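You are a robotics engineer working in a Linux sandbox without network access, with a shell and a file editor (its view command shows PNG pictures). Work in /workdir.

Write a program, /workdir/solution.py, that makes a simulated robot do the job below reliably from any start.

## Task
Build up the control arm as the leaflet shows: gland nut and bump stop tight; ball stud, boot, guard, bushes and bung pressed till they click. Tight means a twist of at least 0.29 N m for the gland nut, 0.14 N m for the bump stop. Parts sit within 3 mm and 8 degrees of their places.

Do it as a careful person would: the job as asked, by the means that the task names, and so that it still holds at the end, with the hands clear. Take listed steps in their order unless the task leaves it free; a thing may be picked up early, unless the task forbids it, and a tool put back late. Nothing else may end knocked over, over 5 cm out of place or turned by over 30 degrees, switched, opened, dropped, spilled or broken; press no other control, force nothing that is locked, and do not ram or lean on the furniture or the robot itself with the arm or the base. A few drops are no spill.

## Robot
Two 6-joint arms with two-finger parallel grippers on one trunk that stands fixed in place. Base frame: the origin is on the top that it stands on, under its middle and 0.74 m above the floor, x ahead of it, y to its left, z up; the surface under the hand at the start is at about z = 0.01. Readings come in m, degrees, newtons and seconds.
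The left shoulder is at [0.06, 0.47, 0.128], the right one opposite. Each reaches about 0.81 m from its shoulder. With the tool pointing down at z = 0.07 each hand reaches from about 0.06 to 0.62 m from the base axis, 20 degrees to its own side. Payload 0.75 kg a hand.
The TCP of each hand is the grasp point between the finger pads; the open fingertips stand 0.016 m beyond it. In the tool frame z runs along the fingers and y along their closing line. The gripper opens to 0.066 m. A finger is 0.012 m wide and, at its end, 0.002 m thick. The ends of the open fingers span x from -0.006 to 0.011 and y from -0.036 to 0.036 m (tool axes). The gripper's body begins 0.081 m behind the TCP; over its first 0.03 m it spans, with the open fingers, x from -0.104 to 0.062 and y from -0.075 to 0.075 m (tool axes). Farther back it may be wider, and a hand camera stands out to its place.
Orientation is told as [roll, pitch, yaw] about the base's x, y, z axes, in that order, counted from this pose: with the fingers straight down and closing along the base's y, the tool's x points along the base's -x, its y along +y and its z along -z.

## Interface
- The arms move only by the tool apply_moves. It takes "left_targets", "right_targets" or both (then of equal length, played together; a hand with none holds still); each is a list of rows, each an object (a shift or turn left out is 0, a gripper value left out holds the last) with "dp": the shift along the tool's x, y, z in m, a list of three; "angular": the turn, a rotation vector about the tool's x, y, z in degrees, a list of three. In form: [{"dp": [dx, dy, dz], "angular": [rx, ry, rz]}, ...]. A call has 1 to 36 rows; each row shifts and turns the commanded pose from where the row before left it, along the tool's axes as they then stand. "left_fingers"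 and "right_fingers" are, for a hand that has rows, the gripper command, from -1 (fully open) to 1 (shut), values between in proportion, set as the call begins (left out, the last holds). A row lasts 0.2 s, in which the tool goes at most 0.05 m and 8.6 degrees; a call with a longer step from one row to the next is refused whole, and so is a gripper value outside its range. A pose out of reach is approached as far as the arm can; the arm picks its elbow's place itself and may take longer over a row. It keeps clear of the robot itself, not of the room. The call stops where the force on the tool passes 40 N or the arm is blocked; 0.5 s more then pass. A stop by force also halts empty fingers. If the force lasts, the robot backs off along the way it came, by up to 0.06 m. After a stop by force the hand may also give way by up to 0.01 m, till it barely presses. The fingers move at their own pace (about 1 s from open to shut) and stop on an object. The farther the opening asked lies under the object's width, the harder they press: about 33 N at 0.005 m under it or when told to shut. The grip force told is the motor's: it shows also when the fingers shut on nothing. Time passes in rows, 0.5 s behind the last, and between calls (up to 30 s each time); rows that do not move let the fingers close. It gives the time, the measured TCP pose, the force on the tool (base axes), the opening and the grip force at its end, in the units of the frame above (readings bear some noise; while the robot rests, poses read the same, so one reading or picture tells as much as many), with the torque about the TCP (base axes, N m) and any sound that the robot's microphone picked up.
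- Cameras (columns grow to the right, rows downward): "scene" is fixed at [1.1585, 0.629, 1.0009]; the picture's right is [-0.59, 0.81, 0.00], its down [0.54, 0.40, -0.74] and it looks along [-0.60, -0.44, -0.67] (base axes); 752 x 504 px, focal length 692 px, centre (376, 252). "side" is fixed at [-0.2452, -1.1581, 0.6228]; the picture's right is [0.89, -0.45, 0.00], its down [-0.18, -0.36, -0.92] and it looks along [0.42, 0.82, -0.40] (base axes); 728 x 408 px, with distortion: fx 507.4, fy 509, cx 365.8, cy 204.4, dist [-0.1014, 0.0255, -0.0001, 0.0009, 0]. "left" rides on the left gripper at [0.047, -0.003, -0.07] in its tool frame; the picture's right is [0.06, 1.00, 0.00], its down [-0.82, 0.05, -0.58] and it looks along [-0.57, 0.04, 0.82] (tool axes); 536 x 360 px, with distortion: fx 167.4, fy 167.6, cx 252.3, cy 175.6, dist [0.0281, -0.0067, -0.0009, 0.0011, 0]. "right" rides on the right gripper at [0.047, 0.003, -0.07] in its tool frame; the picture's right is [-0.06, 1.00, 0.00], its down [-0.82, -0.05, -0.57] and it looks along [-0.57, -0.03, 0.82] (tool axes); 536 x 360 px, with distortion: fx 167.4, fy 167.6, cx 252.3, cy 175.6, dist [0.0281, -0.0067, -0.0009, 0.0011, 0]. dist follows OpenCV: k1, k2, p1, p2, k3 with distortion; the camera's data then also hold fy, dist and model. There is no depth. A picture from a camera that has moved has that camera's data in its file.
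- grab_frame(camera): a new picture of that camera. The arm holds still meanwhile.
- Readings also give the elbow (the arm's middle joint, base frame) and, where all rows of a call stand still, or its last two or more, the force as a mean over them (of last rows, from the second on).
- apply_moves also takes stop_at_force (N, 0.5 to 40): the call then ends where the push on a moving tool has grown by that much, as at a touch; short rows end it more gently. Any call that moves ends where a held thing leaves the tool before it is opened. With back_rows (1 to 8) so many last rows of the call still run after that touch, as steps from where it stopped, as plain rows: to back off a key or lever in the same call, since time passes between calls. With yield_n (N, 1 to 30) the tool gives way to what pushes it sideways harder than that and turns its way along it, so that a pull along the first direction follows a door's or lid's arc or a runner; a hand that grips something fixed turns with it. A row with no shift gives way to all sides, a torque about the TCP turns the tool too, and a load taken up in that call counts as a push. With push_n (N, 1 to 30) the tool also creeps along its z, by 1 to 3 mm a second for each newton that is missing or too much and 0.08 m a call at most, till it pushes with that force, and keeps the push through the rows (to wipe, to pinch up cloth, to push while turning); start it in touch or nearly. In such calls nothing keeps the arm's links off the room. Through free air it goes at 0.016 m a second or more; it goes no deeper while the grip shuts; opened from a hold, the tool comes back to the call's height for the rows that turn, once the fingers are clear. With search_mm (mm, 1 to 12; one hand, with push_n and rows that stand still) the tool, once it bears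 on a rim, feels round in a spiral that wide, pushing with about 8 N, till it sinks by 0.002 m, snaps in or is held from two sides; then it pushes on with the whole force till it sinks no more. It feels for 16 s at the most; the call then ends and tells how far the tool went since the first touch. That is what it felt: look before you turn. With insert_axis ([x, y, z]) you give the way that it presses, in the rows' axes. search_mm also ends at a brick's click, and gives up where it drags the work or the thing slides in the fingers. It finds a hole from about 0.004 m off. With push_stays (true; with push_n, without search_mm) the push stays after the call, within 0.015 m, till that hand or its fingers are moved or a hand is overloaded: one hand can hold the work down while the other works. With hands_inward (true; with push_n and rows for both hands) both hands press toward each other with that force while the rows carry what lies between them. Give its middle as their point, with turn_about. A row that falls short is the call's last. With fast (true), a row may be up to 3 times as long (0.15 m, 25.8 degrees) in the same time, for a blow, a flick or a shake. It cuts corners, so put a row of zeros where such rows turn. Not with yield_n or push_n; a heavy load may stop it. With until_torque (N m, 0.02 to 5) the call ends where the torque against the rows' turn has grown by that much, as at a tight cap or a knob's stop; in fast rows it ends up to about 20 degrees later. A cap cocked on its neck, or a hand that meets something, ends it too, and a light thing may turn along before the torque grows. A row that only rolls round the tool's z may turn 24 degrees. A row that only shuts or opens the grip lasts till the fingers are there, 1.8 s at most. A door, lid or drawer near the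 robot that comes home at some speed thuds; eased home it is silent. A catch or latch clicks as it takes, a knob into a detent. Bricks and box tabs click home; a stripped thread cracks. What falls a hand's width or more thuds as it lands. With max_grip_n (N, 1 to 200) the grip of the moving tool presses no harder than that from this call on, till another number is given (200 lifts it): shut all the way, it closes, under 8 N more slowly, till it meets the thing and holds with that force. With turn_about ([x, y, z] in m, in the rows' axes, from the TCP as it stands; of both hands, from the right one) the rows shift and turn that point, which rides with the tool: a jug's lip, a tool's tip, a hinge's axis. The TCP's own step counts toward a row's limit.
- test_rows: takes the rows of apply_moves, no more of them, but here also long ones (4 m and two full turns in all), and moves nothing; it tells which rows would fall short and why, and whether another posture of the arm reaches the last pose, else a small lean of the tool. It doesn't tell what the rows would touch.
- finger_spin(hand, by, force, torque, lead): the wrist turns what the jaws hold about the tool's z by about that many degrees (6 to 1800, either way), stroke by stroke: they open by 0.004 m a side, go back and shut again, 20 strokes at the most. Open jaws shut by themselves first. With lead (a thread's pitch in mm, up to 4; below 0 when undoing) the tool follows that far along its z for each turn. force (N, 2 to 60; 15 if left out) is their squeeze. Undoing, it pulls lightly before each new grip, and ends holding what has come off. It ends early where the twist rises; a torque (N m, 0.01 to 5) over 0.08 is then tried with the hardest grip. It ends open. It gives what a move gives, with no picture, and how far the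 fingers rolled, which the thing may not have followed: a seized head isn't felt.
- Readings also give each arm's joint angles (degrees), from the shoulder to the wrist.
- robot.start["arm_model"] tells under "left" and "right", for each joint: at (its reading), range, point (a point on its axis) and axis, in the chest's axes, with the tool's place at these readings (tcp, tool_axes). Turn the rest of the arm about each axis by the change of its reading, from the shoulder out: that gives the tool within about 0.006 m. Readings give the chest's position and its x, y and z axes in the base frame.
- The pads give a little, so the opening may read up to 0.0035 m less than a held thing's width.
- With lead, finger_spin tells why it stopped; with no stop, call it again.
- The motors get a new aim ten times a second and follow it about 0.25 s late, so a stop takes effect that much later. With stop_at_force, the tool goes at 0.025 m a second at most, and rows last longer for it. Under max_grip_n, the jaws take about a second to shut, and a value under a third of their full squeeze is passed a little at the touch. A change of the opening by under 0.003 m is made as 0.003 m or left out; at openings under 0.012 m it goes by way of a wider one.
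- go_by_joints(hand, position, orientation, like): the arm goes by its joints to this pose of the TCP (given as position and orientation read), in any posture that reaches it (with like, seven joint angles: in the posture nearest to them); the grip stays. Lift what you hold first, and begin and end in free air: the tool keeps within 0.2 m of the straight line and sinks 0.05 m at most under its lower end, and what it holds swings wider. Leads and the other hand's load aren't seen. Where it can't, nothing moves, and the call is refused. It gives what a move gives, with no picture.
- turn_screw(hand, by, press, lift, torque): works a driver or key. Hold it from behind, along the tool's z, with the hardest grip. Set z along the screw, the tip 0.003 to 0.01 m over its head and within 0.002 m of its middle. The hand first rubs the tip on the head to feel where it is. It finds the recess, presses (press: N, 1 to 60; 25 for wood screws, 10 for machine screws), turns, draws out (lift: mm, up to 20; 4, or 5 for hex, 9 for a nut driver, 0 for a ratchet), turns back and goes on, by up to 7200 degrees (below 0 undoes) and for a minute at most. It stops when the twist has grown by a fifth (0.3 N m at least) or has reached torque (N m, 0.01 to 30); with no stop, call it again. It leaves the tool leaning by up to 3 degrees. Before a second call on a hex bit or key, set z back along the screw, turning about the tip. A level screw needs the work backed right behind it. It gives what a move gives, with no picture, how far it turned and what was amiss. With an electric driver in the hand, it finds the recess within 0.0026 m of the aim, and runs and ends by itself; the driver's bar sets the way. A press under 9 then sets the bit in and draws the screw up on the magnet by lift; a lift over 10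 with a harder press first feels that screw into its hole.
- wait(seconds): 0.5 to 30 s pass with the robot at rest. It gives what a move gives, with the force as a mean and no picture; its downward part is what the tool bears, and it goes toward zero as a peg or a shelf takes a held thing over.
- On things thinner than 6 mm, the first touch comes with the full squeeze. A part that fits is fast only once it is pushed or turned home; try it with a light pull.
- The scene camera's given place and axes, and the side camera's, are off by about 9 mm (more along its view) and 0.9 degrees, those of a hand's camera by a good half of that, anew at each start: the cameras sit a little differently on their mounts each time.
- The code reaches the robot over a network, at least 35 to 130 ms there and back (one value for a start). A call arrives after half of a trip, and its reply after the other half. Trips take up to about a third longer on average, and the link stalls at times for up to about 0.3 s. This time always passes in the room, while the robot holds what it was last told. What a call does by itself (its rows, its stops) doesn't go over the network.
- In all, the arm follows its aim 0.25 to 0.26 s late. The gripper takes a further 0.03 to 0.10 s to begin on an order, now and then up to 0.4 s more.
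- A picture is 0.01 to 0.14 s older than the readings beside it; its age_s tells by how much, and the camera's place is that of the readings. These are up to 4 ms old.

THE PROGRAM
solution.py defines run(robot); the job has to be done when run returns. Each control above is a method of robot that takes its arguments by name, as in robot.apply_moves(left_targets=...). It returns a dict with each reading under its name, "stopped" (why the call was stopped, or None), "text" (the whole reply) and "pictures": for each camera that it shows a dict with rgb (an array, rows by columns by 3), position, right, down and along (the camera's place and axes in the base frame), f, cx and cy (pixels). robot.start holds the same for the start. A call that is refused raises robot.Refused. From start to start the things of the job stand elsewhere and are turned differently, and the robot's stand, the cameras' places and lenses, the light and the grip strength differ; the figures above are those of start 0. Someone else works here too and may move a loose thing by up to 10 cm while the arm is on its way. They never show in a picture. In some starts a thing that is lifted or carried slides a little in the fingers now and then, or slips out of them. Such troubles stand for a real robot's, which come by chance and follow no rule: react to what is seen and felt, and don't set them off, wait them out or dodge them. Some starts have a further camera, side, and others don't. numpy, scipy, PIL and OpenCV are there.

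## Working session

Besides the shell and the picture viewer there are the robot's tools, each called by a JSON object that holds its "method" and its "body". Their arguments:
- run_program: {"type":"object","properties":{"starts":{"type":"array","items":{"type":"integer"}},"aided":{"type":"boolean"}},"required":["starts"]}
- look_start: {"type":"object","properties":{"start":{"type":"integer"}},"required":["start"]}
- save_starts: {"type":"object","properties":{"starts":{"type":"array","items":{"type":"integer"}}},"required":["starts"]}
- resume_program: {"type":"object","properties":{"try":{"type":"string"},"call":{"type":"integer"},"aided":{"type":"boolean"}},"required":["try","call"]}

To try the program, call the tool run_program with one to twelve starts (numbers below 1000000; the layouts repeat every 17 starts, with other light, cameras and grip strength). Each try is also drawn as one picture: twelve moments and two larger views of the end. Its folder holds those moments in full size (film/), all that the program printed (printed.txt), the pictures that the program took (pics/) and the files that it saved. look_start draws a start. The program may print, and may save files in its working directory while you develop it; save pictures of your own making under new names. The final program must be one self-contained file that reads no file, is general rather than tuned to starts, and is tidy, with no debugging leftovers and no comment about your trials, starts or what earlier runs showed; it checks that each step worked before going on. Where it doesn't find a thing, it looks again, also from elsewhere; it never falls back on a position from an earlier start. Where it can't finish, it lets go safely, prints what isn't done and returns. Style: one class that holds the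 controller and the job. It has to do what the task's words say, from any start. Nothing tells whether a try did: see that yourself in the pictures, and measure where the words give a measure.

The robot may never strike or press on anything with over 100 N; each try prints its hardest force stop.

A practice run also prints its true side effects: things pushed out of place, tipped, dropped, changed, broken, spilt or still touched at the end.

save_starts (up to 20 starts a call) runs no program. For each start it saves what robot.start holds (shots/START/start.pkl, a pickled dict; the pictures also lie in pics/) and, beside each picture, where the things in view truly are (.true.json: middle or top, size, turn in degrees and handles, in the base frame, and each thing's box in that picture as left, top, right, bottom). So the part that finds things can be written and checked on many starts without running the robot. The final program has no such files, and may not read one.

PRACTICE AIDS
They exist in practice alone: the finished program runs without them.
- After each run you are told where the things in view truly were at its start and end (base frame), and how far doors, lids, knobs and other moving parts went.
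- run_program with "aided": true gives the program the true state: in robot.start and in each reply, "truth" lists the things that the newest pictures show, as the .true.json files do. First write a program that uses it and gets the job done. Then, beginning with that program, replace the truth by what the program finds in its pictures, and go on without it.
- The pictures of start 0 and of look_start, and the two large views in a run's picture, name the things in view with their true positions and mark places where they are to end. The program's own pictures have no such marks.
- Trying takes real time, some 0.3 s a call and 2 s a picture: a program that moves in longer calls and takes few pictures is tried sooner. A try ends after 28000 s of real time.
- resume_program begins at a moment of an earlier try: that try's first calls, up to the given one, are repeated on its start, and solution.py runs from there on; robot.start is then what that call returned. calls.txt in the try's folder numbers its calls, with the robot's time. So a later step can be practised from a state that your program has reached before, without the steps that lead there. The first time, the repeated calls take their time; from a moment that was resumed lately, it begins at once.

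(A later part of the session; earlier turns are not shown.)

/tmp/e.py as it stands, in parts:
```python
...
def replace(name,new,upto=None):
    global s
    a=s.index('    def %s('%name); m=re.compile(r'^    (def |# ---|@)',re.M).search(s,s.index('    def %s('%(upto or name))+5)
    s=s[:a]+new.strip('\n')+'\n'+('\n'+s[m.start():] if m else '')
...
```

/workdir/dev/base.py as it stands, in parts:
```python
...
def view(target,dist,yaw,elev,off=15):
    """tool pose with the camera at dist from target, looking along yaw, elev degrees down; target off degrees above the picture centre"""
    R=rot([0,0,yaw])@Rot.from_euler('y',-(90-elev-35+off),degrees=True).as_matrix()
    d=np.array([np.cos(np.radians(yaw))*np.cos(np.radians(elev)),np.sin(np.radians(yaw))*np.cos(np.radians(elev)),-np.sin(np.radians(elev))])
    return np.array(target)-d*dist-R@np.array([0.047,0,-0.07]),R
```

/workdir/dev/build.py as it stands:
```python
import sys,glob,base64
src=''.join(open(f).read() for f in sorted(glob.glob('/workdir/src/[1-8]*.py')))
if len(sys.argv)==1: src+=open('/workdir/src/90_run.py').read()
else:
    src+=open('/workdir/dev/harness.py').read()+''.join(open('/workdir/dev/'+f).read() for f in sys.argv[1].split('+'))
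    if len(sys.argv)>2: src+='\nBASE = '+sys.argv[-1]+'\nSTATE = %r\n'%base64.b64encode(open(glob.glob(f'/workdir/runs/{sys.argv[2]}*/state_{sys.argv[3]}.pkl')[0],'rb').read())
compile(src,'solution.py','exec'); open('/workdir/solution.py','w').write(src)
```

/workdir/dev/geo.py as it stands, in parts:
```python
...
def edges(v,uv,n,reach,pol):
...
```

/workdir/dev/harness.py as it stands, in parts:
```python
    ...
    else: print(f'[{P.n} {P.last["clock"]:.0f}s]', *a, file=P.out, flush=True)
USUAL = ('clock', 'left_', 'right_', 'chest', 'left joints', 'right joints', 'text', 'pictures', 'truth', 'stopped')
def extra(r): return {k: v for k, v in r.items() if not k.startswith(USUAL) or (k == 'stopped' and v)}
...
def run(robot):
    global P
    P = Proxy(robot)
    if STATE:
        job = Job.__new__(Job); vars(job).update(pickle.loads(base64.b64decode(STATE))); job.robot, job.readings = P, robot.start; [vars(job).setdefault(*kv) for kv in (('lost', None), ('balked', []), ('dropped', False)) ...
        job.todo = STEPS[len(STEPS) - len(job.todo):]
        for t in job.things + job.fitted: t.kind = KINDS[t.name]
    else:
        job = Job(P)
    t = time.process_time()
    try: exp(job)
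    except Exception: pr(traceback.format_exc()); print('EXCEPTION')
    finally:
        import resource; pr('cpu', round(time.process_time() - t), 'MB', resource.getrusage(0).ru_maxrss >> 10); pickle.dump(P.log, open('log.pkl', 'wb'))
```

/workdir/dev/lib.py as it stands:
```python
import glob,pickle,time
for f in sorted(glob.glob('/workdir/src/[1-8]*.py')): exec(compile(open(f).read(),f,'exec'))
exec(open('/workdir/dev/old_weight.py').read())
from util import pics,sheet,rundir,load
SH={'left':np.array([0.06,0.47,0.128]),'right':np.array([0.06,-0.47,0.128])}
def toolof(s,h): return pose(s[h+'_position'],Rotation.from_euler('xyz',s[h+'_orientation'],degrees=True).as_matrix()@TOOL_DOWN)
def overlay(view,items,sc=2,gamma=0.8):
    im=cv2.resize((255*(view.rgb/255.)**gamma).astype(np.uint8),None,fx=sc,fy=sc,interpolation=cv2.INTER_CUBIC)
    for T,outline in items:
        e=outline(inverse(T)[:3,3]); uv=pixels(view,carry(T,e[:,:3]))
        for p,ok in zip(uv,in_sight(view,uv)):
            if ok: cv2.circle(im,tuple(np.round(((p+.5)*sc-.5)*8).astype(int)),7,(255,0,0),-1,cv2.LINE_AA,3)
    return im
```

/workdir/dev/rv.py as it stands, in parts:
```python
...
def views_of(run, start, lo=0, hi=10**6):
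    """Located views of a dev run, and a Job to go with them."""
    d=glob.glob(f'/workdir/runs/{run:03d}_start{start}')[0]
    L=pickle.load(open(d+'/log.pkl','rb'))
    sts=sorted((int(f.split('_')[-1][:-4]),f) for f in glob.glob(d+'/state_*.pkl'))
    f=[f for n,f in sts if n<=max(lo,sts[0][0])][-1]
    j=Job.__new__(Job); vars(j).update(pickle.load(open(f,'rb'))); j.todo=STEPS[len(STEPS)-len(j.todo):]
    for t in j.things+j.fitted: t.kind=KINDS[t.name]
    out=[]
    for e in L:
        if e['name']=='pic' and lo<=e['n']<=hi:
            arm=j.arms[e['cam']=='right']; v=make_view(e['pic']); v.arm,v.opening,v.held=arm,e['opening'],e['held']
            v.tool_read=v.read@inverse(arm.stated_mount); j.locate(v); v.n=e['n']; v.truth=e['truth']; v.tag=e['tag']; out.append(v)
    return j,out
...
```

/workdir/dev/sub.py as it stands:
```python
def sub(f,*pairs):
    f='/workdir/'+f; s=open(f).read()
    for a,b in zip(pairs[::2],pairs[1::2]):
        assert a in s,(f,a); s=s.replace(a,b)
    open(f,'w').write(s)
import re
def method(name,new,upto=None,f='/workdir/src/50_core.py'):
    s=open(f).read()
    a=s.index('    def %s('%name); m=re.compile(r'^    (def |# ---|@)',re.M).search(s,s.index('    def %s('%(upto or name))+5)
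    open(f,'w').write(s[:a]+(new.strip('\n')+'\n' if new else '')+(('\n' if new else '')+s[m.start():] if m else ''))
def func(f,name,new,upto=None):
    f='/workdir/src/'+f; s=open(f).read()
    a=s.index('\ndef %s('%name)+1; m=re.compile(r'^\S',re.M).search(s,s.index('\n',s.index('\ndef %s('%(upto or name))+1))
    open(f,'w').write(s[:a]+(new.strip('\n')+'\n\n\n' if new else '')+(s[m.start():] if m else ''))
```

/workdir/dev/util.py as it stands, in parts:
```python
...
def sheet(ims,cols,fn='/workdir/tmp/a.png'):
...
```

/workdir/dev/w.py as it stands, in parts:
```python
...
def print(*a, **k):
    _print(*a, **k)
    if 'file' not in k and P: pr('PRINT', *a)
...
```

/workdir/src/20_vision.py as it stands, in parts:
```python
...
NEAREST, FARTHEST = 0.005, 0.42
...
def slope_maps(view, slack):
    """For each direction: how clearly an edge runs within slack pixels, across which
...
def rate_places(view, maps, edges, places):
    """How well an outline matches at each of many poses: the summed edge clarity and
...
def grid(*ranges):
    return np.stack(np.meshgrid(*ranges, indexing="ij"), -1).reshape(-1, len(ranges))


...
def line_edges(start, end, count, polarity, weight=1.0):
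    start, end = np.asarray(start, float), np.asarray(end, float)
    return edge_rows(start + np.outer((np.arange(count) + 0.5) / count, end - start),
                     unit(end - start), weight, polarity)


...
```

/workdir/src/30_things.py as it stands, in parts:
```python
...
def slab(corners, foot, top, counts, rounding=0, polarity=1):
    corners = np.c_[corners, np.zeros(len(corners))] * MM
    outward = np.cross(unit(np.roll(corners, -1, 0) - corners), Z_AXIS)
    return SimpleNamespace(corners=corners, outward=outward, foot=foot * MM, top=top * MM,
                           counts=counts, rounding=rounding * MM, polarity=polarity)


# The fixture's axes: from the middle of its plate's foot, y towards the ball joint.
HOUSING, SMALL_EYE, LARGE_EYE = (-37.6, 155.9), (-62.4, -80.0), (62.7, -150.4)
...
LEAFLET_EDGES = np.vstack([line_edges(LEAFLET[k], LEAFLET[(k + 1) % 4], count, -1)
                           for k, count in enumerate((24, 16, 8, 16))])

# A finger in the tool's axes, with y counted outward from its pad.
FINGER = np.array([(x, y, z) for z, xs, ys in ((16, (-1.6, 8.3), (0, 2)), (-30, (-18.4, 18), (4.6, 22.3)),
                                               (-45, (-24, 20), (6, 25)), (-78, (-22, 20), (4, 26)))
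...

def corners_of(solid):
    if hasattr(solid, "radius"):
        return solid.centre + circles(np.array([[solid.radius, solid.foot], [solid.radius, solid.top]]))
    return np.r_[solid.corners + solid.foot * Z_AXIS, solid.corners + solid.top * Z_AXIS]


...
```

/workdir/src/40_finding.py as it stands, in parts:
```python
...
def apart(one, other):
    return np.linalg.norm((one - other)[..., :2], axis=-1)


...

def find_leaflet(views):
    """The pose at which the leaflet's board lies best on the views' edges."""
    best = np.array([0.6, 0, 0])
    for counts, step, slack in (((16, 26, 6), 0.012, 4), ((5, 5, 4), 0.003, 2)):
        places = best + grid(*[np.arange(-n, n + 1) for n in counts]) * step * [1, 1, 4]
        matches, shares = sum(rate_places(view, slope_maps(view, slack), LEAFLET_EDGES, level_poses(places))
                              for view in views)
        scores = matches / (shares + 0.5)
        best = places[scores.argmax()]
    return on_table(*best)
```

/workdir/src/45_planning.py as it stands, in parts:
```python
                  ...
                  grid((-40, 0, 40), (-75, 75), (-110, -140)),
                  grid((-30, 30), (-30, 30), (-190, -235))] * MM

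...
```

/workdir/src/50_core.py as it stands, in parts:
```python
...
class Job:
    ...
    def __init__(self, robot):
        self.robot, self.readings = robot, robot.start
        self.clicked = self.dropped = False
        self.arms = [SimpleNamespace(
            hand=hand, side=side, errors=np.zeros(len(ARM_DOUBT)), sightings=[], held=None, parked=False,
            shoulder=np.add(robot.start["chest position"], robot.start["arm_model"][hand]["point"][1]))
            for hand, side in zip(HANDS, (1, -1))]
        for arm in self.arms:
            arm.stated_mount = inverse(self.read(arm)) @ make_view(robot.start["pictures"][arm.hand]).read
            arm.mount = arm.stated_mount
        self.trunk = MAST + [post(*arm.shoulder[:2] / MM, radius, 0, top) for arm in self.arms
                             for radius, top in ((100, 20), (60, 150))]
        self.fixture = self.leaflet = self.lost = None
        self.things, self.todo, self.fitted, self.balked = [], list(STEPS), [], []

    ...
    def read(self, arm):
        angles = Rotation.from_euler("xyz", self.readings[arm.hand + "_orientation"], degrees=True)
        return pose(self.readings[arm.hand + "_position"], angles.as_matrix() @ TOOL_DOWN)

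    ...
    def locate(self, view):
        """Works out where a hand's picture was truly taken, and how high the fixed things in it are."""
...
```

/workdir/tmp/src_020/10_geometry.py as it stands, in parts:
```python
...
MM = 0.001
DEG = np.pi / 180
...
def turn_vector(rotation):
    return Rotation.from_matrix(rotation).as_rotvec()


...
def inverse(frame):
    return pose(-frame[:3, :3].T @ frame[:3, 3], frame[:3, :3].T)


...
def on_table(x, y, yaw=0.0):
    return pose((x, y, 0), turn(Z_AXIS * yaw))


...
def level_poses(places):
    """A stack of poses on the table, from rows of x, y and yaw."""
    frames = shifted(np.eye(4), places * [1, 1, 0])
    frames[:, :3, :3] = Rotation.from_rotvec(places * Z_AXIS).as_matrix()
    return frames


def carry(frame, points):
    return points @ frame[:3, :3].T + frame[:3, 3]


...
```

View /workdir/runs/024_start22/film.png

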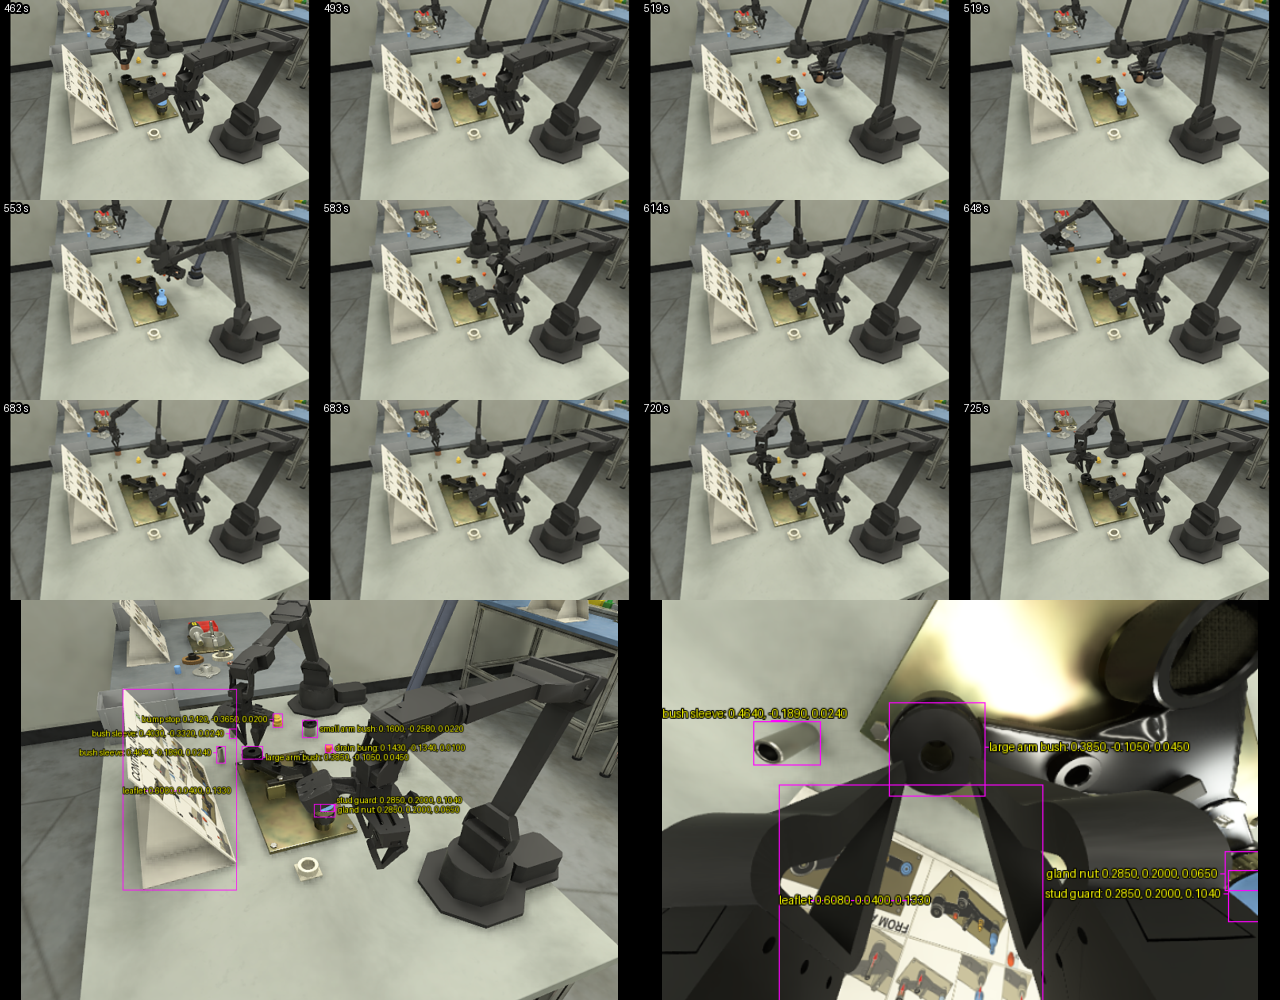

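```bash
cd /workdir/dev; rm -f ../tmp/a.png; python3 - <<'E'
from rv import *
ims=[]
for st,c in ((22,(0.665,-0.48)),(26,(0.715,-0.43)),(23,(0.615,-0.63))):
    j,V=views_of(20,st,0,55)
    B=slab([(-117.5,-75),(117.5,-75),(117.5,75),(-117.5,75)],0,125,(20,20,20,20))
    T=on_table(*c,2*DEG)
    def box(eye):
        P=corners_of(B); return np.vstack([line_edges(P[a],P[b],25,0) for a,b in [(0,1),(1,2),(2,3),(3,0),(4,5),(5,6),(6,7),(7,4),(0,4),(1,5),(2,6),(3,7)]])
    for v in [V[k] for k in (9,10,11)]: ims.append(overlay(v,[(inverse(v.camera)@T,box)],1))
sheet(ims,3)
E
```

```text
(no output)
```

View /workdir/tmp/a.png

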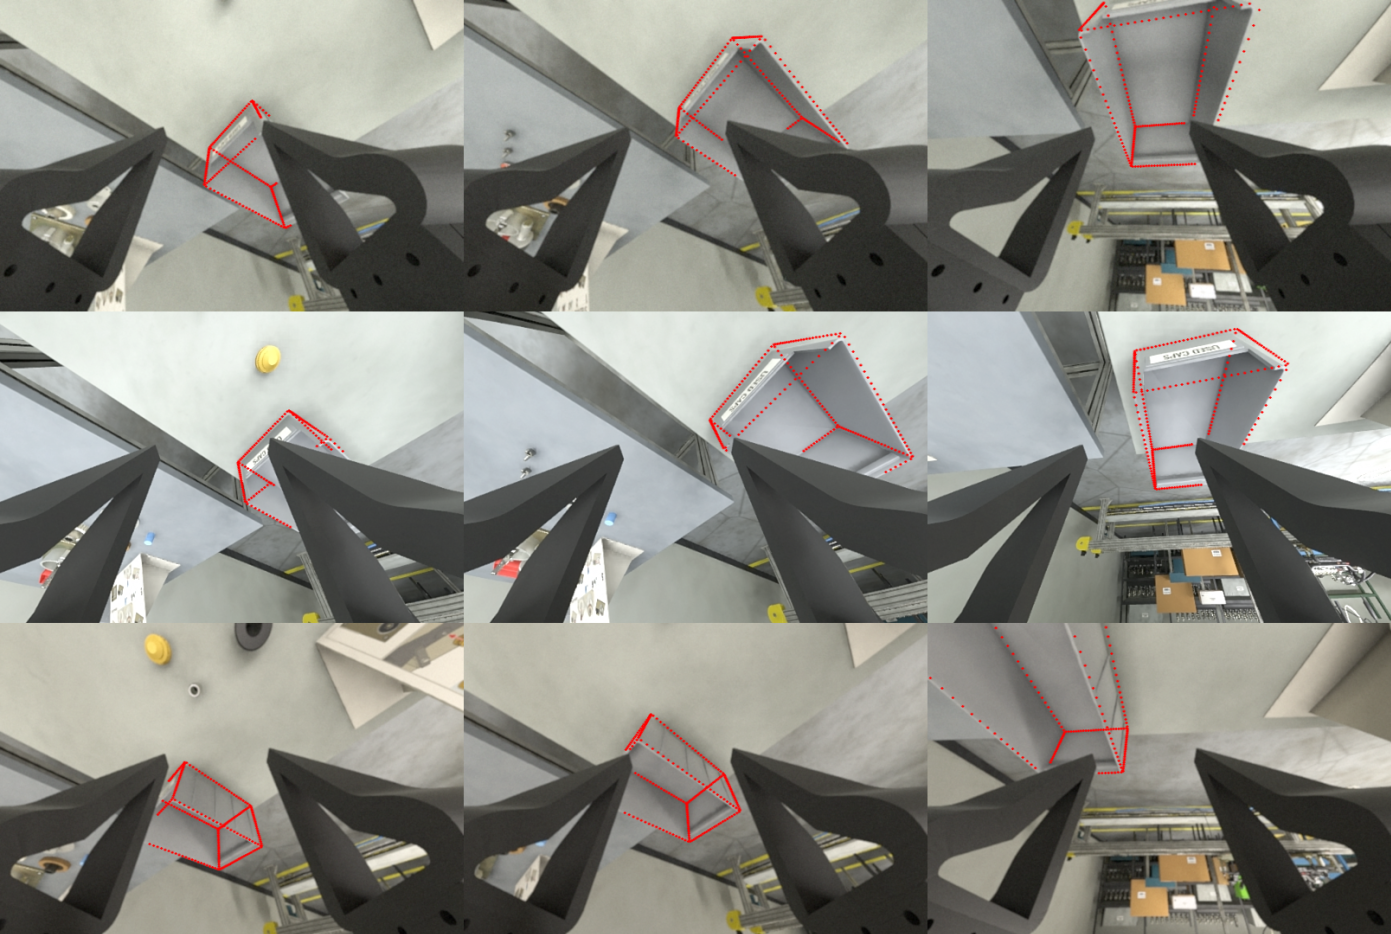

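```bash
cd /workdir/dev; python3 - <<'E'
from sub import *
func('40_finding.py','find_leaflet','''
def find_furniture(views, edges, width):
    """The pose, within a width along the table's far side, at which an outline lies best on the views' edges."""
    best = np.array([0.62, 0, 0])
    for counts, step, slack in (((17, int(width / 0.024), 6), 0.012, 4), ((5, 5, 4), 0.003, 2)):
        places = best + grid(*[np.arange(-n, n + 1) for n in counts]) * step * [1, 1, 4]
        matches, shares = sum(rate_places(view, slope_maps(view, slack), edges, level_poses(places))
                              * (apart(places, view.camera[:3, 3]) < FARTHEST + 0.1) for view in views)
        best = places[np.argmax(matches / (shares + 0.5))]
    return on_table(*best)
''')
sub('src/30_things.py','''
# A finger in''','''
BIN = slab([(-117, -73), (117, -73), (117, 73), (-117, 73)], 0, 125, ())
BIN_EDGES = np.vstack([line_edges(*corners_of(BIN)[list(ends)], count, 0) for ends, count in (
    ((0, 1), 5), ((1, 2), 3), ((2, 3), 5), ((3, 0), 8), ((4, 5), 10), ((5, 6), 6), ((6, 7), 10))])

# A finger in''')
E
cat > t_bin.py <<'E'
from rv import *
for r,sts in ((20,(18,19,20,21,22,23,24,26,27,28)),(17,(3,8,12,13,14,15))):
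  for st in sts:
    j,V=views_of(r,st,0,55); lf=j.leaflet
    b=[t for v in V for t in v.truth if t['name']=='parts bin'][0]; t0=time.time()
    B=find_furniture([v for v in V if v.camera[0,3]>.35],BIN_EDGES,1.5); t1=time.time()
    Lf=find_furniture([v for v in V if abs(v.camera[1,3])<.33],LEAFLET_EDGES,.63)
    print(st,((B[:2,3]-b['centre'][:2])*1e3).round(),round(turn_vector(B[:3,:3])[2]/DEG),'leaf',((Lf-lf)[:2,3]*1e3).round(),round(t1-t0,1),flush=True)
E
python3 t_bin.py
```

```text
Traceback (most recent call last):
  File "/workdir/dev/t_bin.py", line 1, in <module>
    from rv import *
  File "/workdir/dev/rv.py", line 1, in <module>
    from lib import *
  File "/workdir/dev/lib.py", line 2, in <module>
    for f in sorted(glob.glob('/workdir/src/[1-8]*.py')): exec(compile(open(f).read(),f,'exec'))
                                                          ~~~~^^^^^^^^^^^^^^^^^^^^^^^^^^^^^^^^^^
  File "/workdir/src/30_things.py", line 45, in <module>
    BIN_EDGES = np.vstack([line_edges(*corners_of(BIN)[list(ends)], count, 0) for ends, count in (
                                       ^^^^^^^^^^
NameError: name 'corners_of' is not defined
```

```bash
cd /workdir/dev; grep -n "BIN\|def corners_of\|def circles\|find_leaflet\|find_furniture" ../src/*.py; python3 - <<'E'
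from sub import *
s=open('/workdir/src/30_things.py').read()
i=s.index('def corners_of'); block=s[i:]; s=s[:i]
k=s.index("# The fixture's axes")
open('/workdir/src/30_things.py','w').write(s[:k]+block.rstrip('\n')+'\n\n\n'+s[k:])
E
python3 t_bin.py
```

```text
../src/30_things.py:44:BIN = slab([(-117, -73), (117, -73), (117, 73), (-117, 73)], 0, 125, ())
../src/30_things.py:45:BIN_EDGES = np.vstack([line_edges(*corners_of(BIN)[list(ends)], count, 0) for ends, count in (
../src/30_things.py:81:def corners_of(solid):
../src/30_things.py:87:def circles(rings):
../src/40_finding.py:126:def find_furniture(views, edges, width):
../src/50_core.py:272:        self.leaflet = find_leaflet([self.locate(view) for view in views if abs(view.camera[1, 3]) < 0.33])
18 [10. -4.] 2 leaf [2. 0.] 8.3
19 [ 6. -3.] 1 leaf [-1.  0.] 9.4Traceback (most recent call last):
  File "/workdir/dev/t_bin.py", line 4, in <module>
    j,V=views_of(r,st,0,55); lf=j.leaflet
        ~~~~~~~~^^^^^^^^^^^
  File "/workdir/dev/rv.py", line 8, in views_of
    f=[f for n,f in sts if n<=max(lo,sts[0][0])][-1]
      ~~~~~~~~~~~~~~~~~~~~~~~~~~~~~~~~~~~~~~~~~~^^^^
IndexError: list index out of range
```

```bash
cd /workdir/dev; sed -i 's/18,19,20,21/21/; s/v.camera\[0,3\]>.35/v.camera[0,3]>.42/' t_bin.py; sed -i 's/    j,V=views_of(r,st,0,55); lf/    if not glob.glob(f"..\/runs\/0{r}_start{st}\/state*"): continue\n    j,V=views_of(r,st,0,55); lf/' t_bin.py; python3 t_bin.py
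```

```text
21 [13. -4.] 2 leaf [-1.  0.] 6.7
22 [ 6. -3.] 3 leaf [2. 0.] 3.6
23 [ 2. -3.] 1 leaf [-1.  0.] 3.7
24 [13. -4.] 2 leaf [-1.  0.] 3.9
26 [10. -2.] 2 leaf [-1.  0.] 5.8
27 [ 5. -2.] 2 leaf [-1.  0.] 5.9
28 [-1.  0.] 2 leaf [-1. -6.] 5.6
3 [6. 1.] 2 leaf [-1.  0.] 5.5
8 [10.  0.] 3 leaf [2. 0.] 5.7
12 [7. 0.] 3 leaf [-1.  0.] 6.3
13 [13. -4.] 3 leaf [-1.  0.] 6.0
14 [ 3. -2.] 2 leaf [-1.  0.] 6.3
15 [10. -3.] 3 leaf [-1.  0.] 6.0
```

```bash
cd /workdir/dev; python3 - <<'E'
from sub import *
sub('src/50_core.py','''        self.leaflet = find_leaflet([self.locate(view) for view in views if abs(view.camera[1, 3]) < 0.33])
''','''        views = [self.locate(view) for view in views]
        place = find_furniture([view for view in views if view.camera[0, 3] > 0.42], BIN_EDGES, 1.5)
        self.fixed.append(slab(carry(place, BIN.corners * 1.1)[:, :2] / MM, 0, BIN.top / MM, ()))
        self.leaflet = find_furniture([view for view in views if abs(view.camera[1, 3]) < 0.33], LEAFLET_EDGES, 0.63)
''','self.trunk','self.fixed','((100, 20), (60, 150))','((100, 20), (70, 200))')
sub('src/45_planning.py','grid((-30, 30), (-30, 30), (-190, -235))','grid((-42, 0, 42), (-42, 0, 42), (-170, -200, -235))')
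sub('dev/harness.py',"job.robot, job.readings = P, robot.start;","job.robot, job.readings = P, robot.start; vars(job).setdefault('fixed', vars(job).get('trunk'));")
sub('dev/rv.py',"    for t in j.things+j.fitted","    vars(j).setdefault('fixed', vars(j).get('trunk')); [vars(j).setdefault(*kv) for kv in (('lost', None), ('balked', []), ('dropped', False))]\n    for t in j.things+j.fitted")
sub('dev/harness.py',"USUAL = ('clock',","USUAL = ('hardest', 'clock',")
E
python3 build.py w.py+x10.py
```

```text
(no output)
```

{"method": "run_program", "body": {"starts": [1,2,3,4], "aided": true}}

```text
start 1: the program ran to its end; ended at 2426 s after 1264 calls; force stops 0; side effects: none; picture: runs/025_start1/film.png
truly, at the start (base frame, m): ball cup middle [0.483, 0.424, 0.009], turned 147.0 degrees; bearing ring middle [0.273, 0.297, 0.005], turned -122.0 degrees; bush sleeve middle [0.473, -0.327, 0.024], turned -149.0 degrees; bush sleeve middle [0.489, -0.209, 0.024], turned 117.0 degrees; ball stud middle [0.167, 0.244, 0.047], turned -28.0 degrees; gland nut middle [0.533, 0.187, 0.009], turned -165.0 degrees; joint boot middle [0.603, 0.294, 0.012], turned -129.0 degrees; stud guard middle [0.431, 0.559, 0.033], turned 97.0 degrees; small arm bush middle [0.218, -0.293, 0.022], turned -95.0 degrees; large arm bush middle [0.303, -0.386, 0.022], turned 133.0 degrees; bump stop middle [0.401, -0.377, 0.02], turned -155.0 degrees; drain bung middle [0.543, -0.179, 0.01], turned 45.0 degrees; leaflet middle [0.692, -0.015, 0.133], turned -94.0 degrees
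truly, at the end (base frame, m): ball cup middle [0.307, 0.505, 0.018], turned 0.0 degrees; bearing ring middle [0.202, 0.207, 0.005], turned -149.0 degrees; bush sleeve middle [0.371, -0.216, 0.016], turned 151.0 degrees; bush sleeve middle [0.392, -0.269, 0.024], turned 162.0 degrees; ball stud middle [0.415, 0.269, 0.052], turned 43.0 degrees; gland nut middle [0.491, 0.382, 0.009], turned -164.0 degrees; joint boot middle [0.291, 0.35, 0.012], turned 16.0 degrees; stud guard middle [0.431, 0.53, 0.033], turned 90.0 degrees; small arm bush middle [0.082, -0.209, 0.022], turned -157.0 degrees; large arm bush middle [0.318, -0.488, 0.022], turned -120.0 degrees; bump stop middle [0.193, 0.031, 0.02], turned -132.0 degrees; drain bung middle [0.448, -0.35, 0.011], turned -161.0 degrees; parts bin middle [0.715, -0.53, 0.063], turned -88.0 degrees; leaflet middle [0.692, -0.015, 0.133], turned -94.0 degrees

start 2: the program ran to its end; ended at 3304 s after 1629 calls; force stops 0; side effects: none; picture: runs/025_start2/film.png
truly, at the start (base frame, m): ball cup middle [0.372, 0.42, 0.009], turned 157.0 degrees; bearing ring middle [0.172, 0.128, 0.005], turned 135.0 degrees; bush sleeve middle [0.491, -0.113, 0.024], turned -93.0 degrees; bush sleeve middle [0.336, -0.355, 0.024], turned 171.0 degrees; ball stud middle [0.295, 0.323, 0.047], turned -147.0 degrees; gland nut middle [0.51, 0.198, 0.009], turned -176.0 degrees; joint boot middle [0.149, 0.347, 0.012], turned -148.0 degrees; stud guard middle [0.222, 0.411, 0.033], turned 79.0 degrees; small arm bush middle [0.507, -0.04, 0.022], turned 33.0 degrees; large arm bush middle [0.095, -0.242, 0.022], turned -102.0 degrees; bump stop middle [0.371, -0.213, 0.02], turned -133.0 degrees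; drain bung middle [0.296, -0.468, 0.01], turned 171.0 degrees; leaflet middle [0.676, 0.011, 0.133], turned -89.0 degrees
truly, at the end (base frame, m): ball cup middle [0.403, 0.427, 0.018], turned 96.0 degrees; bearing ring middle [0.199, 0.151, 0.01], turned 104.0 degrees; bush sleeve middle [0.477, -0.127, 0.009], turned -149.0 degrees; bush sleeve middle [0.37, -0.29, 0.024], turned 136.0 degrees; ball stud middle [0.234, 0.358, 0.01], turned -113.0 degrees; gland nut middle [0.474, 0.537, 0.026], turned 30.0 degrees; joint boot middle [0.137, 0.225, 0.012], turned -164.0 degrees; stud guard middle [0.373, 0.406, 0.019], turned -139.0 degrees; small arm bush middle [0.461, -0.23, 0.022], turned 5.0 degrees; large arm bush middle [0.09, -0.17, 0.022], turned -148.0 degrees; bump stop middle [0.141, -0.009, 0.02], turned -89.0 degrees; drain bung middle [0.33, -0.399, 0.011], turned 161.0 degrees; parts bin middle [0.665, -0.48, 0.063], turned -88.0 degrees

start 3: the program ran to its end; ended at 2124 s after 1151 calls; force stops 0; side effects: none; picture: runs/025_start3/film.png
truly, at the start (base frame, m): ball cup middle [0.257, 0.202, 0.009], turned 91.0 degrees; bearing ring middle [0.471, 0.003, 0.005], turned 88.0 degrees; bush sleeve middle [0.305, -0.403, 0.024], turned -5.0 degrees; bush sleeve middle [0.336, -0.322, 0.024], turned -42.0 degrees; ball stud middle [0.423, 0.482, 0.047], turned -20.0 degrees; gland nut middle [0.557, 0.296, 0.009], turned -60.0 degrees; joint boot middle [0.46, 0.367, 0.012], turned 131.0 degrees; stud guard middle [0.314, 0.317, 0.033], turned 80.0 degrees; small arm bush middle [0.413, -0.334, 0.022], turned 97.0 degrees; large arm bush middle [0.457, -0.475, 0.022], turned 3.0 degrees; bump stop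 middle [0.087, -0.175, 0.02], turned 162.0 degrees; drain bung middle [0.491, -0.177, 0.01], turned 94.0 degrees; leaflet middle [0.659, -0.052, 0.133], turned -94.0 degrees
truly, at the end (base frame, m): ball cup middle [0.25, 0.22, 0.009], turned 87.0 degrees; bearing ring middle [0.12, 0.093, 0.005], turned 136.0 degrees; bush sleeve middle [0.321, -0.451, 0.024], turned -48.0 degrees; bush sleeve middle [0.328, -0.365, 0.009], turned 148.0 degrees; ball stud middle [0.364, 0.22, 0.052], turned -176.0 degrees; gland nut middle [0.491, 0.262, 0.009], turned -75.0 degrees; joint boot middle [0.441, 0.461, 0.012], turned 45.0 degrees; stud guard middle [0.291, 0.351, 0.033], turned 126.0 degrees; small arm bush middle [0.43, -0.39, 0.022], turned 135.0 degrees; large arm bush middle [0.35, -0.53, 0.022], turned 14.0 degrees; bump stop middle [0.089, -0.18, 0.02], turned 161.0 degrees; drain bung middle [0.288, -0.338, 0.01], turned -70.0 degrees

start 4: the program ran to its end; ended at 2465 s after 1183 calls; force stops 0; side effects: none; picture: runs/025_start4/film.png
truly, at the start (base frame, m): ball cup middle [0.22, -0.101, 0.009], turned 178.0 degrees; bearing ring middle [0.362, 0.35, 0.005], turned 15.0 degrees; bush sleeve middle [0.381, -0.348, 0.024], turned 20.0 degrees; bush sleeve middle [0.466, -0.379, 0.024], turned -103.0 degrees; ball stud middle [0.517, 0.194, 0.047], turned -86.0 degrees; gland nut middle [0.457, 0.464, 0.009], turned -125.0 degrees; joint boot middle [0.372, 0.441, 0.012], turned -179.0 degrees; stud guard middle [0.579, 0.309, 0.033], turned 170.0 degrees; small arm bush middle [0.172, -0.263, 0.022], turned 96.0 degrees; large arm bush middle [0.525, -0.07, 0.022], turned -175.0 degrees; bump stop middle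 [0.406, -0.27, 0.02], turned 86.0 degrees; drain bung middle [0.37, -0.535, 0.01], turned 103.0 degrees; leaflet middle [0.69, 0.029, 0.133], turned -84.0 degrees
truly, at the end (base frame, m): ball cup middle [0.197, -0.012, 0.009], turned 127.0 degrees; bearing ring middle [0.319, 0.269, 0.005], turned 80.0 degrees; bush sleeve middle [0.341, -0.23, 0.009], turned -106.0 degrees; bush sleeve middle [0.469, -0.359, 0.024], turned -101.0 degrees; ball stud middle [0.163, 0.228, 0.01], turned 173.0 degrees; gland nut middle [0.46, 0.479, 0.009], turned -125.0 degrees; joint boot middle [0.39, 0.359, 0.012], turned 167.0 degrees; stud guard middle [0.322, 0.481, 0.033], turned 119.0 degrees; small arm bush middle [0.189, -0.21, 0.022], turned 100.0 degrees; large arm bush middle [0.118, -0.13, 0.022], turned 90.0 degrees; bump stop middle [-0.027, 0.09, 0.02], turned 149.0 degrees; drain bung middle [0.397, -0.311, 0.01], turned -103.0 degrees; parts bin middle [0.715, -0.53, 0.063], turned -88.0 degrees; leaflet middle [0.69, 0.029, 0.133], turned -84.0 degrees
```

```bash
cd /workdir/dev; cat > dr.py <<'E'
import sys,glob,re
for f in sorted(glob.glob('/workdir/runs/%03d_*/out.txt'%int(sys.argv[1]))):
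    print('==',f.split('/')[3]); buf=[]; dropped=False
    for l in open(f):
        l=re.sub(r'  *',' ',l.strip()); t=l.split('] ',1)[-1]; n=l[1:].split(' ')[0]
        if t.startswith('CHECKPOINT'): buf=[n]; dropped=False; first=True
        elif t.startswith('DROP'): dropped=True; buf.append('drop@'+n+'r'+t.split()[3])
        elif t.startswith('SEEK') and dropped and first: buf.append(t[5:].replace(' ','')); first=False
        elif t.startswith('plan') and dropped: w=t.split(); buf.append(w[2][0]+w[3][0]+w[7]+'/'+w[5].split('.')[0])
        elif t.startswith('PRINT') and 'slipped' not in t: buf.append('<'+t[6:36]+'>')
        elif t.startswith('PRINT'): buf.append('<slip>')
        elif t.startswith('RESULT'): print(t[7:].split(' [')[0],*buf, '' if ' OK ' in t else t[t.index('['):].replace(' ',''))
        elif 'leant' in t or 'Error' in t or t.startswith('cpu'): print('   !',l[-110:])
E
python3 dr.py 25
```

```text
== 025_start1
ball cup FAIL 4 55 drop@67r0 <slip> bcup(0.478,0.424,tilt180,z17)1.00[([0.479,0.424,0.009],0)] lm142/56 lm47/30 lm47/27 lm47/30 lm47/27 lm47/30 <it doesn't stay where it was s> lm47/27 lm47/30 lm47/27 lm47/30 lm47/27 <it doesn't stay where it was s> lm47/30 lm47/27 lm47/30 lm47/27 lm47/30 <it doesn't stay where it was s> lm47/27 lm47/30 lm47/27 lm47/30 lm47/27 <it doesn't stay where it was s> [([0.307,0.505,0.018],90)]
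ball stud OK 1 149 drop@162r6 <slip> bstud(0.128,0.001,tilt96,z15)0.81[([0.13,-0.004,0.01],96)] lf58/25 
bearing ring FAIL 4 200 drop@212r6 <slip> bring(0.311,0.242,tilt180,z9)0.91[([0.313,0.241,0.005],180)] lm142/63 lm142/56 lm48/29 lm48/33 <something is where it was to b> lm48/27 lm142/56 lm48/29 lm48/33 lm48/27 lm142/56 lm48/29 lm48/33 lm48/27 lm142/56 lm48/29 lm48/29 lm48/29 lm48/30 lm48/29 <it doesn't stay where it was s> lm48/29 lm48/29 lm48/30 lm48/29 lm48/29 <it doesn't stay where it was s> lm48/29 lm48/30 lm48/29 lm48/30 <slip> [([0.202,0.207,0.005],0)]
gland nut OK 1 484 drop@496r1 <slip> gnut(0.520,0.195,tilt180,z17)0.99[([0.523,0.193,0.009],0)] lm142/59 lf0/0 
joint boot OK 1 537 drop@551r0 <slip> jboot(0.573,0.248,tilt180,z23)1.00[([0.573,0.248,0.012],180)] lm142/58 lm48/28 lf0/0 
stud guard OK 1 640 drop@655r3 <slip> sguard(0.428,0.529)0.99[([0.43,0.529,0.033],0)] lf0/0 
large arm bush OK 1 696 drop@709r2 <slip> lbush(0.218,-0.383,tilt180,z44)0.84[([0.216,-0.382,0.022],180)] rm142/55 rm62/26 rf0/0 
small arm bush OK 2 795 drop@807r6 <slip> sbush(0.202,-0.221,tilt180,z44)0.77[([0.201,-0.221,0.022],180)] rm138/57 rm62/26 rf0/0 <slip> rf0/0 
bush sleeve OK 1 922 drop@935r4 <slip> bsleeve(0.490,-0.209)0.75[([0.466,-0.27,0.024],0),([0.489,-0.209,0.024],0)] rf0/0 
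bush sleeve FAIL 4 973 drop@986r7 <slip> bsleeve(0.343,0.014,tilt90,z60)0.54[([0.371,-0.216,0.016],109),([0.392,-0.269,0.024],0)] rm52/209 lm58/41 lm90/216 <the fingers didn't get round i> lm90/218 rm58/40 lm90/160 rm90/438 <no hand gets at it> rm90/55 rm52/29 rm58/30 <the fingers didn't shut on it> rm90/55 rm58/32 rm90/154 rm52/29 rm58/30 <it doesn't stay where it was s> [([0.371,-0.216,0.016],109),([0.392,-0.269,0.024],0)]
bump stop OK 1 1104 drop@1145r5 <slip> bstop(0.278,0.025,z10)0.81[([0.281,0.025,0.03],0)] lf0/2 
drain bung OK 1 1184 drop@1223r2 <slip> dbung(0.408,-0.309,tilt90,z11)0.89[([0.406,-0.309,0.011],62)] rm70/58 rm41/35 rf0/0 
   ! [1264 2426s] cpu 616 MB 365
== 025_start2
ball cup FAIL 4 55 drop@67r2 <slip> bcup(0.396,0.420,tilt89,z18)0.67[([0.396,0.42,0.018],90)] lm47/26 lm89/53 lm47/26 lm89/53 lm47/26 <it doesn't stay where it was s> lm89/53 lm47/26 lm89/53 lm47/26 lm89/53 <it doesn't stay where it was s> lm47/26 lm89/53 lm47/26 lm89/53 lm47/26 <it doesn't stay where it was s> lm89/53 lm47/26 lm89/53 lm47/26 lm89/53 <it doesn't stay where it was s> [([0.396,0.42,0.018],90)]
ball stud FAIL 4 126 drop@139r0 <slip> bstud(0.234,0.355,tilt96,z15)0.86[([0.233,0.354,0.01],96)] lm96/98 <the fingers didn't get round i> lm96/109 <the fingers didn't get round i> lm96/114 lm96/319 <no hand gets at it> rm96/138 lm96/inf <no hand gets at it> [([0.233,0.354,0.01],96)]
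bearing ring FAIL 4 221 drop@233r5 <slip> bring(0.198,0.151)0.92[([0.199,0.151,0.01],18)] lf0/2 <it is no longer there> lm142/63 lf0/2 lm90/57 lf0/2 <it is no longer there> lm142/63 lf0/2 <it is no longer there> lm142/63 lf0/2 lm90/57 lf0/2 <it is no longer there> [([0.199,0.151,0.01],18)]
gland nut FAIL 4 419 drop@431r4 <slip> gnut(0.463,0.189,tilt180,z17)0.97[([0.466,0.186,0.009],0)] lm148/59 lm48/30 lm44/25 lm142/54 lm48/30 lm142/54 lm48/30 lm142/54 lm48/30 lm142/54 lm44/28 lm142/55 <it is no longer there> lm142/55 lm44/28 lf0/0 lm142/55 lf0/0 lm142/55 lm48/30 lm44/28 lm48/30 lf0/0 lm142/54 lm48/30 lm44/28 lm48/30 lm44/28 lm48/30 <it doesn't stay where it was s> lm44/28 lm48/30 lm44/28 lm48/30 lm44/28 <it doesn't stay where it was s> lm48/30 lm44/28 lm48/30 lm44/28 lm48/30 <it doesn't stay where it was s> [([0.474,0.537,0.026],90)]
joint boot OK 4 808 drop@823r6 <slip> jboot(0.158,0.357,tilt180,z23)1.00[([0.157,0.356,0.012],0)] lm138/55 lf10/2 <the left arm stopped: out of r> lf10/2 <something is where it was to b> <something is where it was to b> 
stud guard FAIL 4 890 drop@905r4 <slip> sguard(0.378,0.408,tilt102,z27)0.72[([0.377,0.409,0.019],104)] lm82/138 <it is no longer there> lm82/138 <it is no longer there> lm82/138 <it is no longer there> lm82/138 <it is no longer there> [([0.375,0.407,0.019],104)]
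large arm bush OK 1 1116 drop@1129r1 <slip> lbush(0.089,-0.287,tilt82,z23)0.79[([0.091,-0.285,0.026],82)] rm82/51 rm62/25 rf0/0 
small arm bush OK 1 1214 drop@1250r4 <slip> sbush(0.450,-0.183)0.84[([0.452,-0.182,0.022],0)] rf0/0 
bush sleeve OK 1 1287 drop@1300r5 <slip> bsleeve(0.379,-0.268)0.73[([0.491,-0.113,0.024],0),([0.378,-0.268,0.024],0)] rf0/0 
bush sleeve FAIL 4 1338 drop@1351r3 <slip> bsleeve(0.300,0.121,tilt90,z19)0.76[([0.477,-0.127,0.009],90),([0.37,-0.29,0.024],0)] lm58/649 <no hand gets at it> rm58/30 rm58/30 rm58/41 rm58/39 lm58/30 <it doesn't stay where it was s> rf0/1 rm44/46 lm58/30 lm58/30 rf10/1 <it doesn't stay where it was s> rf0/0 rm58/716 <no hand gets at it> [([0.477,-0.127,0.009],90),([0.37,-0.29,0.024],0)]
bump stop OK 1 1447 drop@1488r2 <slip> bstop(0.138,-0.016)0.76[([0.14,-0.017,0.02],0)] lf0/0 
drain bung FAIL 4 1526 drop@1539r7 <slip> dbung(0.558,-0.301,tilt90,z11)0.63[([0.557,-0.302,0.011],62)] rm90/44 rm61/44 rm90/44 rm61/44 rf19/6 rf0/0 rm52/26 rf19/6 rf0/0 <it doesn't stay where it was s> rm52/26 rf0/0 rm52/26 rf0/0 rm52/26 <it doesn't stay where it was s> rf19/6 rf0/0 rm52/26 rf19/6 rf0/0 <it doesn't stay where it was s> rm52/26 rf0/0 rm52/26 rf0/0 rm52/26 <it doesn't stay where it was s> [([0.33,-0.399,0.011],62)]
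   ! [1629 3304s] cpu 1669 MB 500
== 025_start3
ball cup OK 1 55 drop@67r0 <slip> bcup(0.250,0.206,tilt180,z17)1.00[([0.252,0.208,0.009],0)] lm142/58 lf0/0 
ball stud OK 1 104 drop@117r4 <slip> bstud(0.583,0.464,tilt96,z15)0.80[([0.585,0.461,0.01],96)] lf58/25 
bearing ring OK 2 155 drop@191r1 <slip> bring(0.137,0.012,tilt180,z9)1.00[([0.137,0.013,0.005],0)] rm142/65 rm40/44 rm48/35 lf0/0 rm142/56 <the right arm stopped: out of > rm40/44 rm48/36 rm40/45 rm48/36 lf0/0 
gland nut OK 1 353 drop@365r1 <slip> gnut(0.537,0.301,tilt180,z17)1.00[([0.538,0.302,0.009],0)] lm142/57 lf0/0 
joint boot OK 1 405 drop@421r7 <slip> jboot(0.552,0.254,tilt90,z19)1.00[([0.551,0.254,0.012],180)] lm90/55 lm142/61 lm138/55 lm48/30 lf0/0 
stud guard OK 1 542 drop@557r0 <slip> sguard(0.217,0.361,tilt102,z27)0.78[([0.217,0.361,0.019],104)] lm102/55 lm51/27 lf0/0 
large arm bush OK 1 648 drop@661r4 <slip> lbush(0.426,-0.424,tilt82,z23)0.87[([0.426,-0.424,0.026],82)] rm62/27 rf0/0 
small arm bush OK 2 724 drop@736r6 <slip> sbush(0.332,-0.314,tilt180,z44)0.84[([0.332,-0.313,0.022],180)] rm138/57 <the fingers didn't get round i> rm138/58 rm62/26 rf0/0 
bush sleeve OK 1 836 drop@849r0 <slip> bsleeve(0.302,-0.405)0.84[([0.302,-0.404,0.024],0),([0.328,-0.365,0.009],90)] rf0/0 
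bush sleeve FAIL 4 886 <it doesn't stay where it was s> <it doesn't stay where it was s> <it doesn't stay where it was s> <it doesn't stay where it was s> <it doesn't stay where it was s> [([0.321,-0.451,0.024],0),([0.328,-0.365,0.009],90)]
bump stop OK 1 991 drop@1006r0 <slip> bstop(0.092,-0.180)0.64[([0.09,-0.178,0.02],0)] rf0/0 
drain bung OK 1 1044 drop@1056r4 <slip> dbung(0.496,-0.278)1.00[([0.499,-0.279,0.01],180)] rf0/0 rm138/61 rm90/44 rf19/9 rf0/0 rm41/24 rf15/10 
   ! [1151 2124s] cpu 552 MB 334
== 025_start4
ball cup OK 1 55 drop@64r1 <slip> bcup(0.235,-0.107,tilt180,z17)1.00[([0.23,-0.109,0.009],0)] rm142/59 lf10/4 
ball stud FAIL 4 107 drop@120r6 <slip> bstud(0.442,0.094,tilt96,z25)0.88[([0.438,0.095,0.02],96)] lm96/84 rf53/21 lm76/27 rf53/21 lm76/27 rf53/21 <it doesn't stay where it was s> lm76/27 rf53/21 lm76/27 rf53/21 lm76/27 <it doesn't stay where it was s> rf53/21 lm76/27 rf53/21 lm76/27 rf53/21 <it doesn't stay where it was s> lm76/27 rf53/21 lm76/27 rf53/21 lm76/27 <it doesn't stay where it was s> [([0.163,0.228,0.01],96)]
bearing ring OK 1 224 drop@235r6 <slip> bring(0.369,0.239)0.99[([0.365,0.239,0.005],0)] lf0/1 
gland nut OK 1 271 drop@283r0 <slip> gnut(0.451,0.466)0.99[([0.45,0.465,0.009],0)] lf0/0 
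joint boot OK 1 319 drop@333r5 <slip> jboot(0.393,0.360,tilt180,z23)1.00[([0.39,0.36,0.012],0)] lm138/55 lf0/0 
stud guard OK 1 375 drop@389r5 <slip> sguard(0.498,0.182,tilt102,z27)0.83[([0.498,0.181,0.019],104)] lm102/57 lm51/26 lm51/26 lf0/0 
large arm bush OK 1 506 drop@545r7 <slip> lbush(0.430,-0.230,tilt82,z23)0.67[([0.427,-0.232,0.026],82)] rm50/27 rf0/0 
small arm bush OK 1 608 drop@620r6 <slip> sbush(0.243,-0.159)0.96[([0.24,-0.161,0.022],0)] rf0/0 
bush sleeve OK 1 657 drop@670r3 <slip> bsleeve(0.470,-0.356)0.72[([0.381,-0.348,0.024],0),([0.467,-0.355,0.024],0)] rf0/0 
bush sleeve FAIL 4 708 drop@721r5 <slip> bsleeve(0.351,0.045,z51)0.57[([0.341,-0.23,0.009],90),([0.469,-0.359,0.024],0)] rf10/3 rm58/31 rm52/31 rm58/31 lm58/413 <no hand gets at it> rm58/32 rm90/57 rm58/32 rm58/33 rm58/32 <it doesn't stay where it was s> rm90/57 rm58/33 rm90/56 rm58/30 rm90/55 <it doesn't stay where it was s> rm58/31 rf0/0 rm52/459 <no hand gets at it> [([0.341,-0.23,0.009],90),([0.469,-0.359,0.024],0)]
bump stop FAIL 3 841 drop@882r1 <slip> bstop(0.113,0.061,tilt98,z18)0.89[([0.108,0.063,0.016],96)] lm98/54 lm48/30 <the fingers didn't get round i> lm98/55 lm48/28 <slip> <the bump stop wasn't found> [([-0.027,0.09,0.02],0)]
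drain bung FAIL 4 1112 drop@1124r6 <slip> dbung(0.398,-0.313)1.00[([0.397,-0.311,0.01],180)] rf0/0 rm138/59 rf0/0 rm138/59 rf0/0 <it doesn't stay where it was s> rm138/59 rf0/0 rm138/59 rf0/0 rm138/59 <it doesn't stay where it was s> rf0/0 rm41/25 rm138/59 rf0/0 rm138/59 <it doesn't stay where it was s> rf0/0 rm138/59 rf0/0 rm138/59 rf0/0 <it doesn't stay where it was s> [([0.397,-0.311,0.01],180)]
   ! [1183 2465s] cpu 1006 MB 403
```

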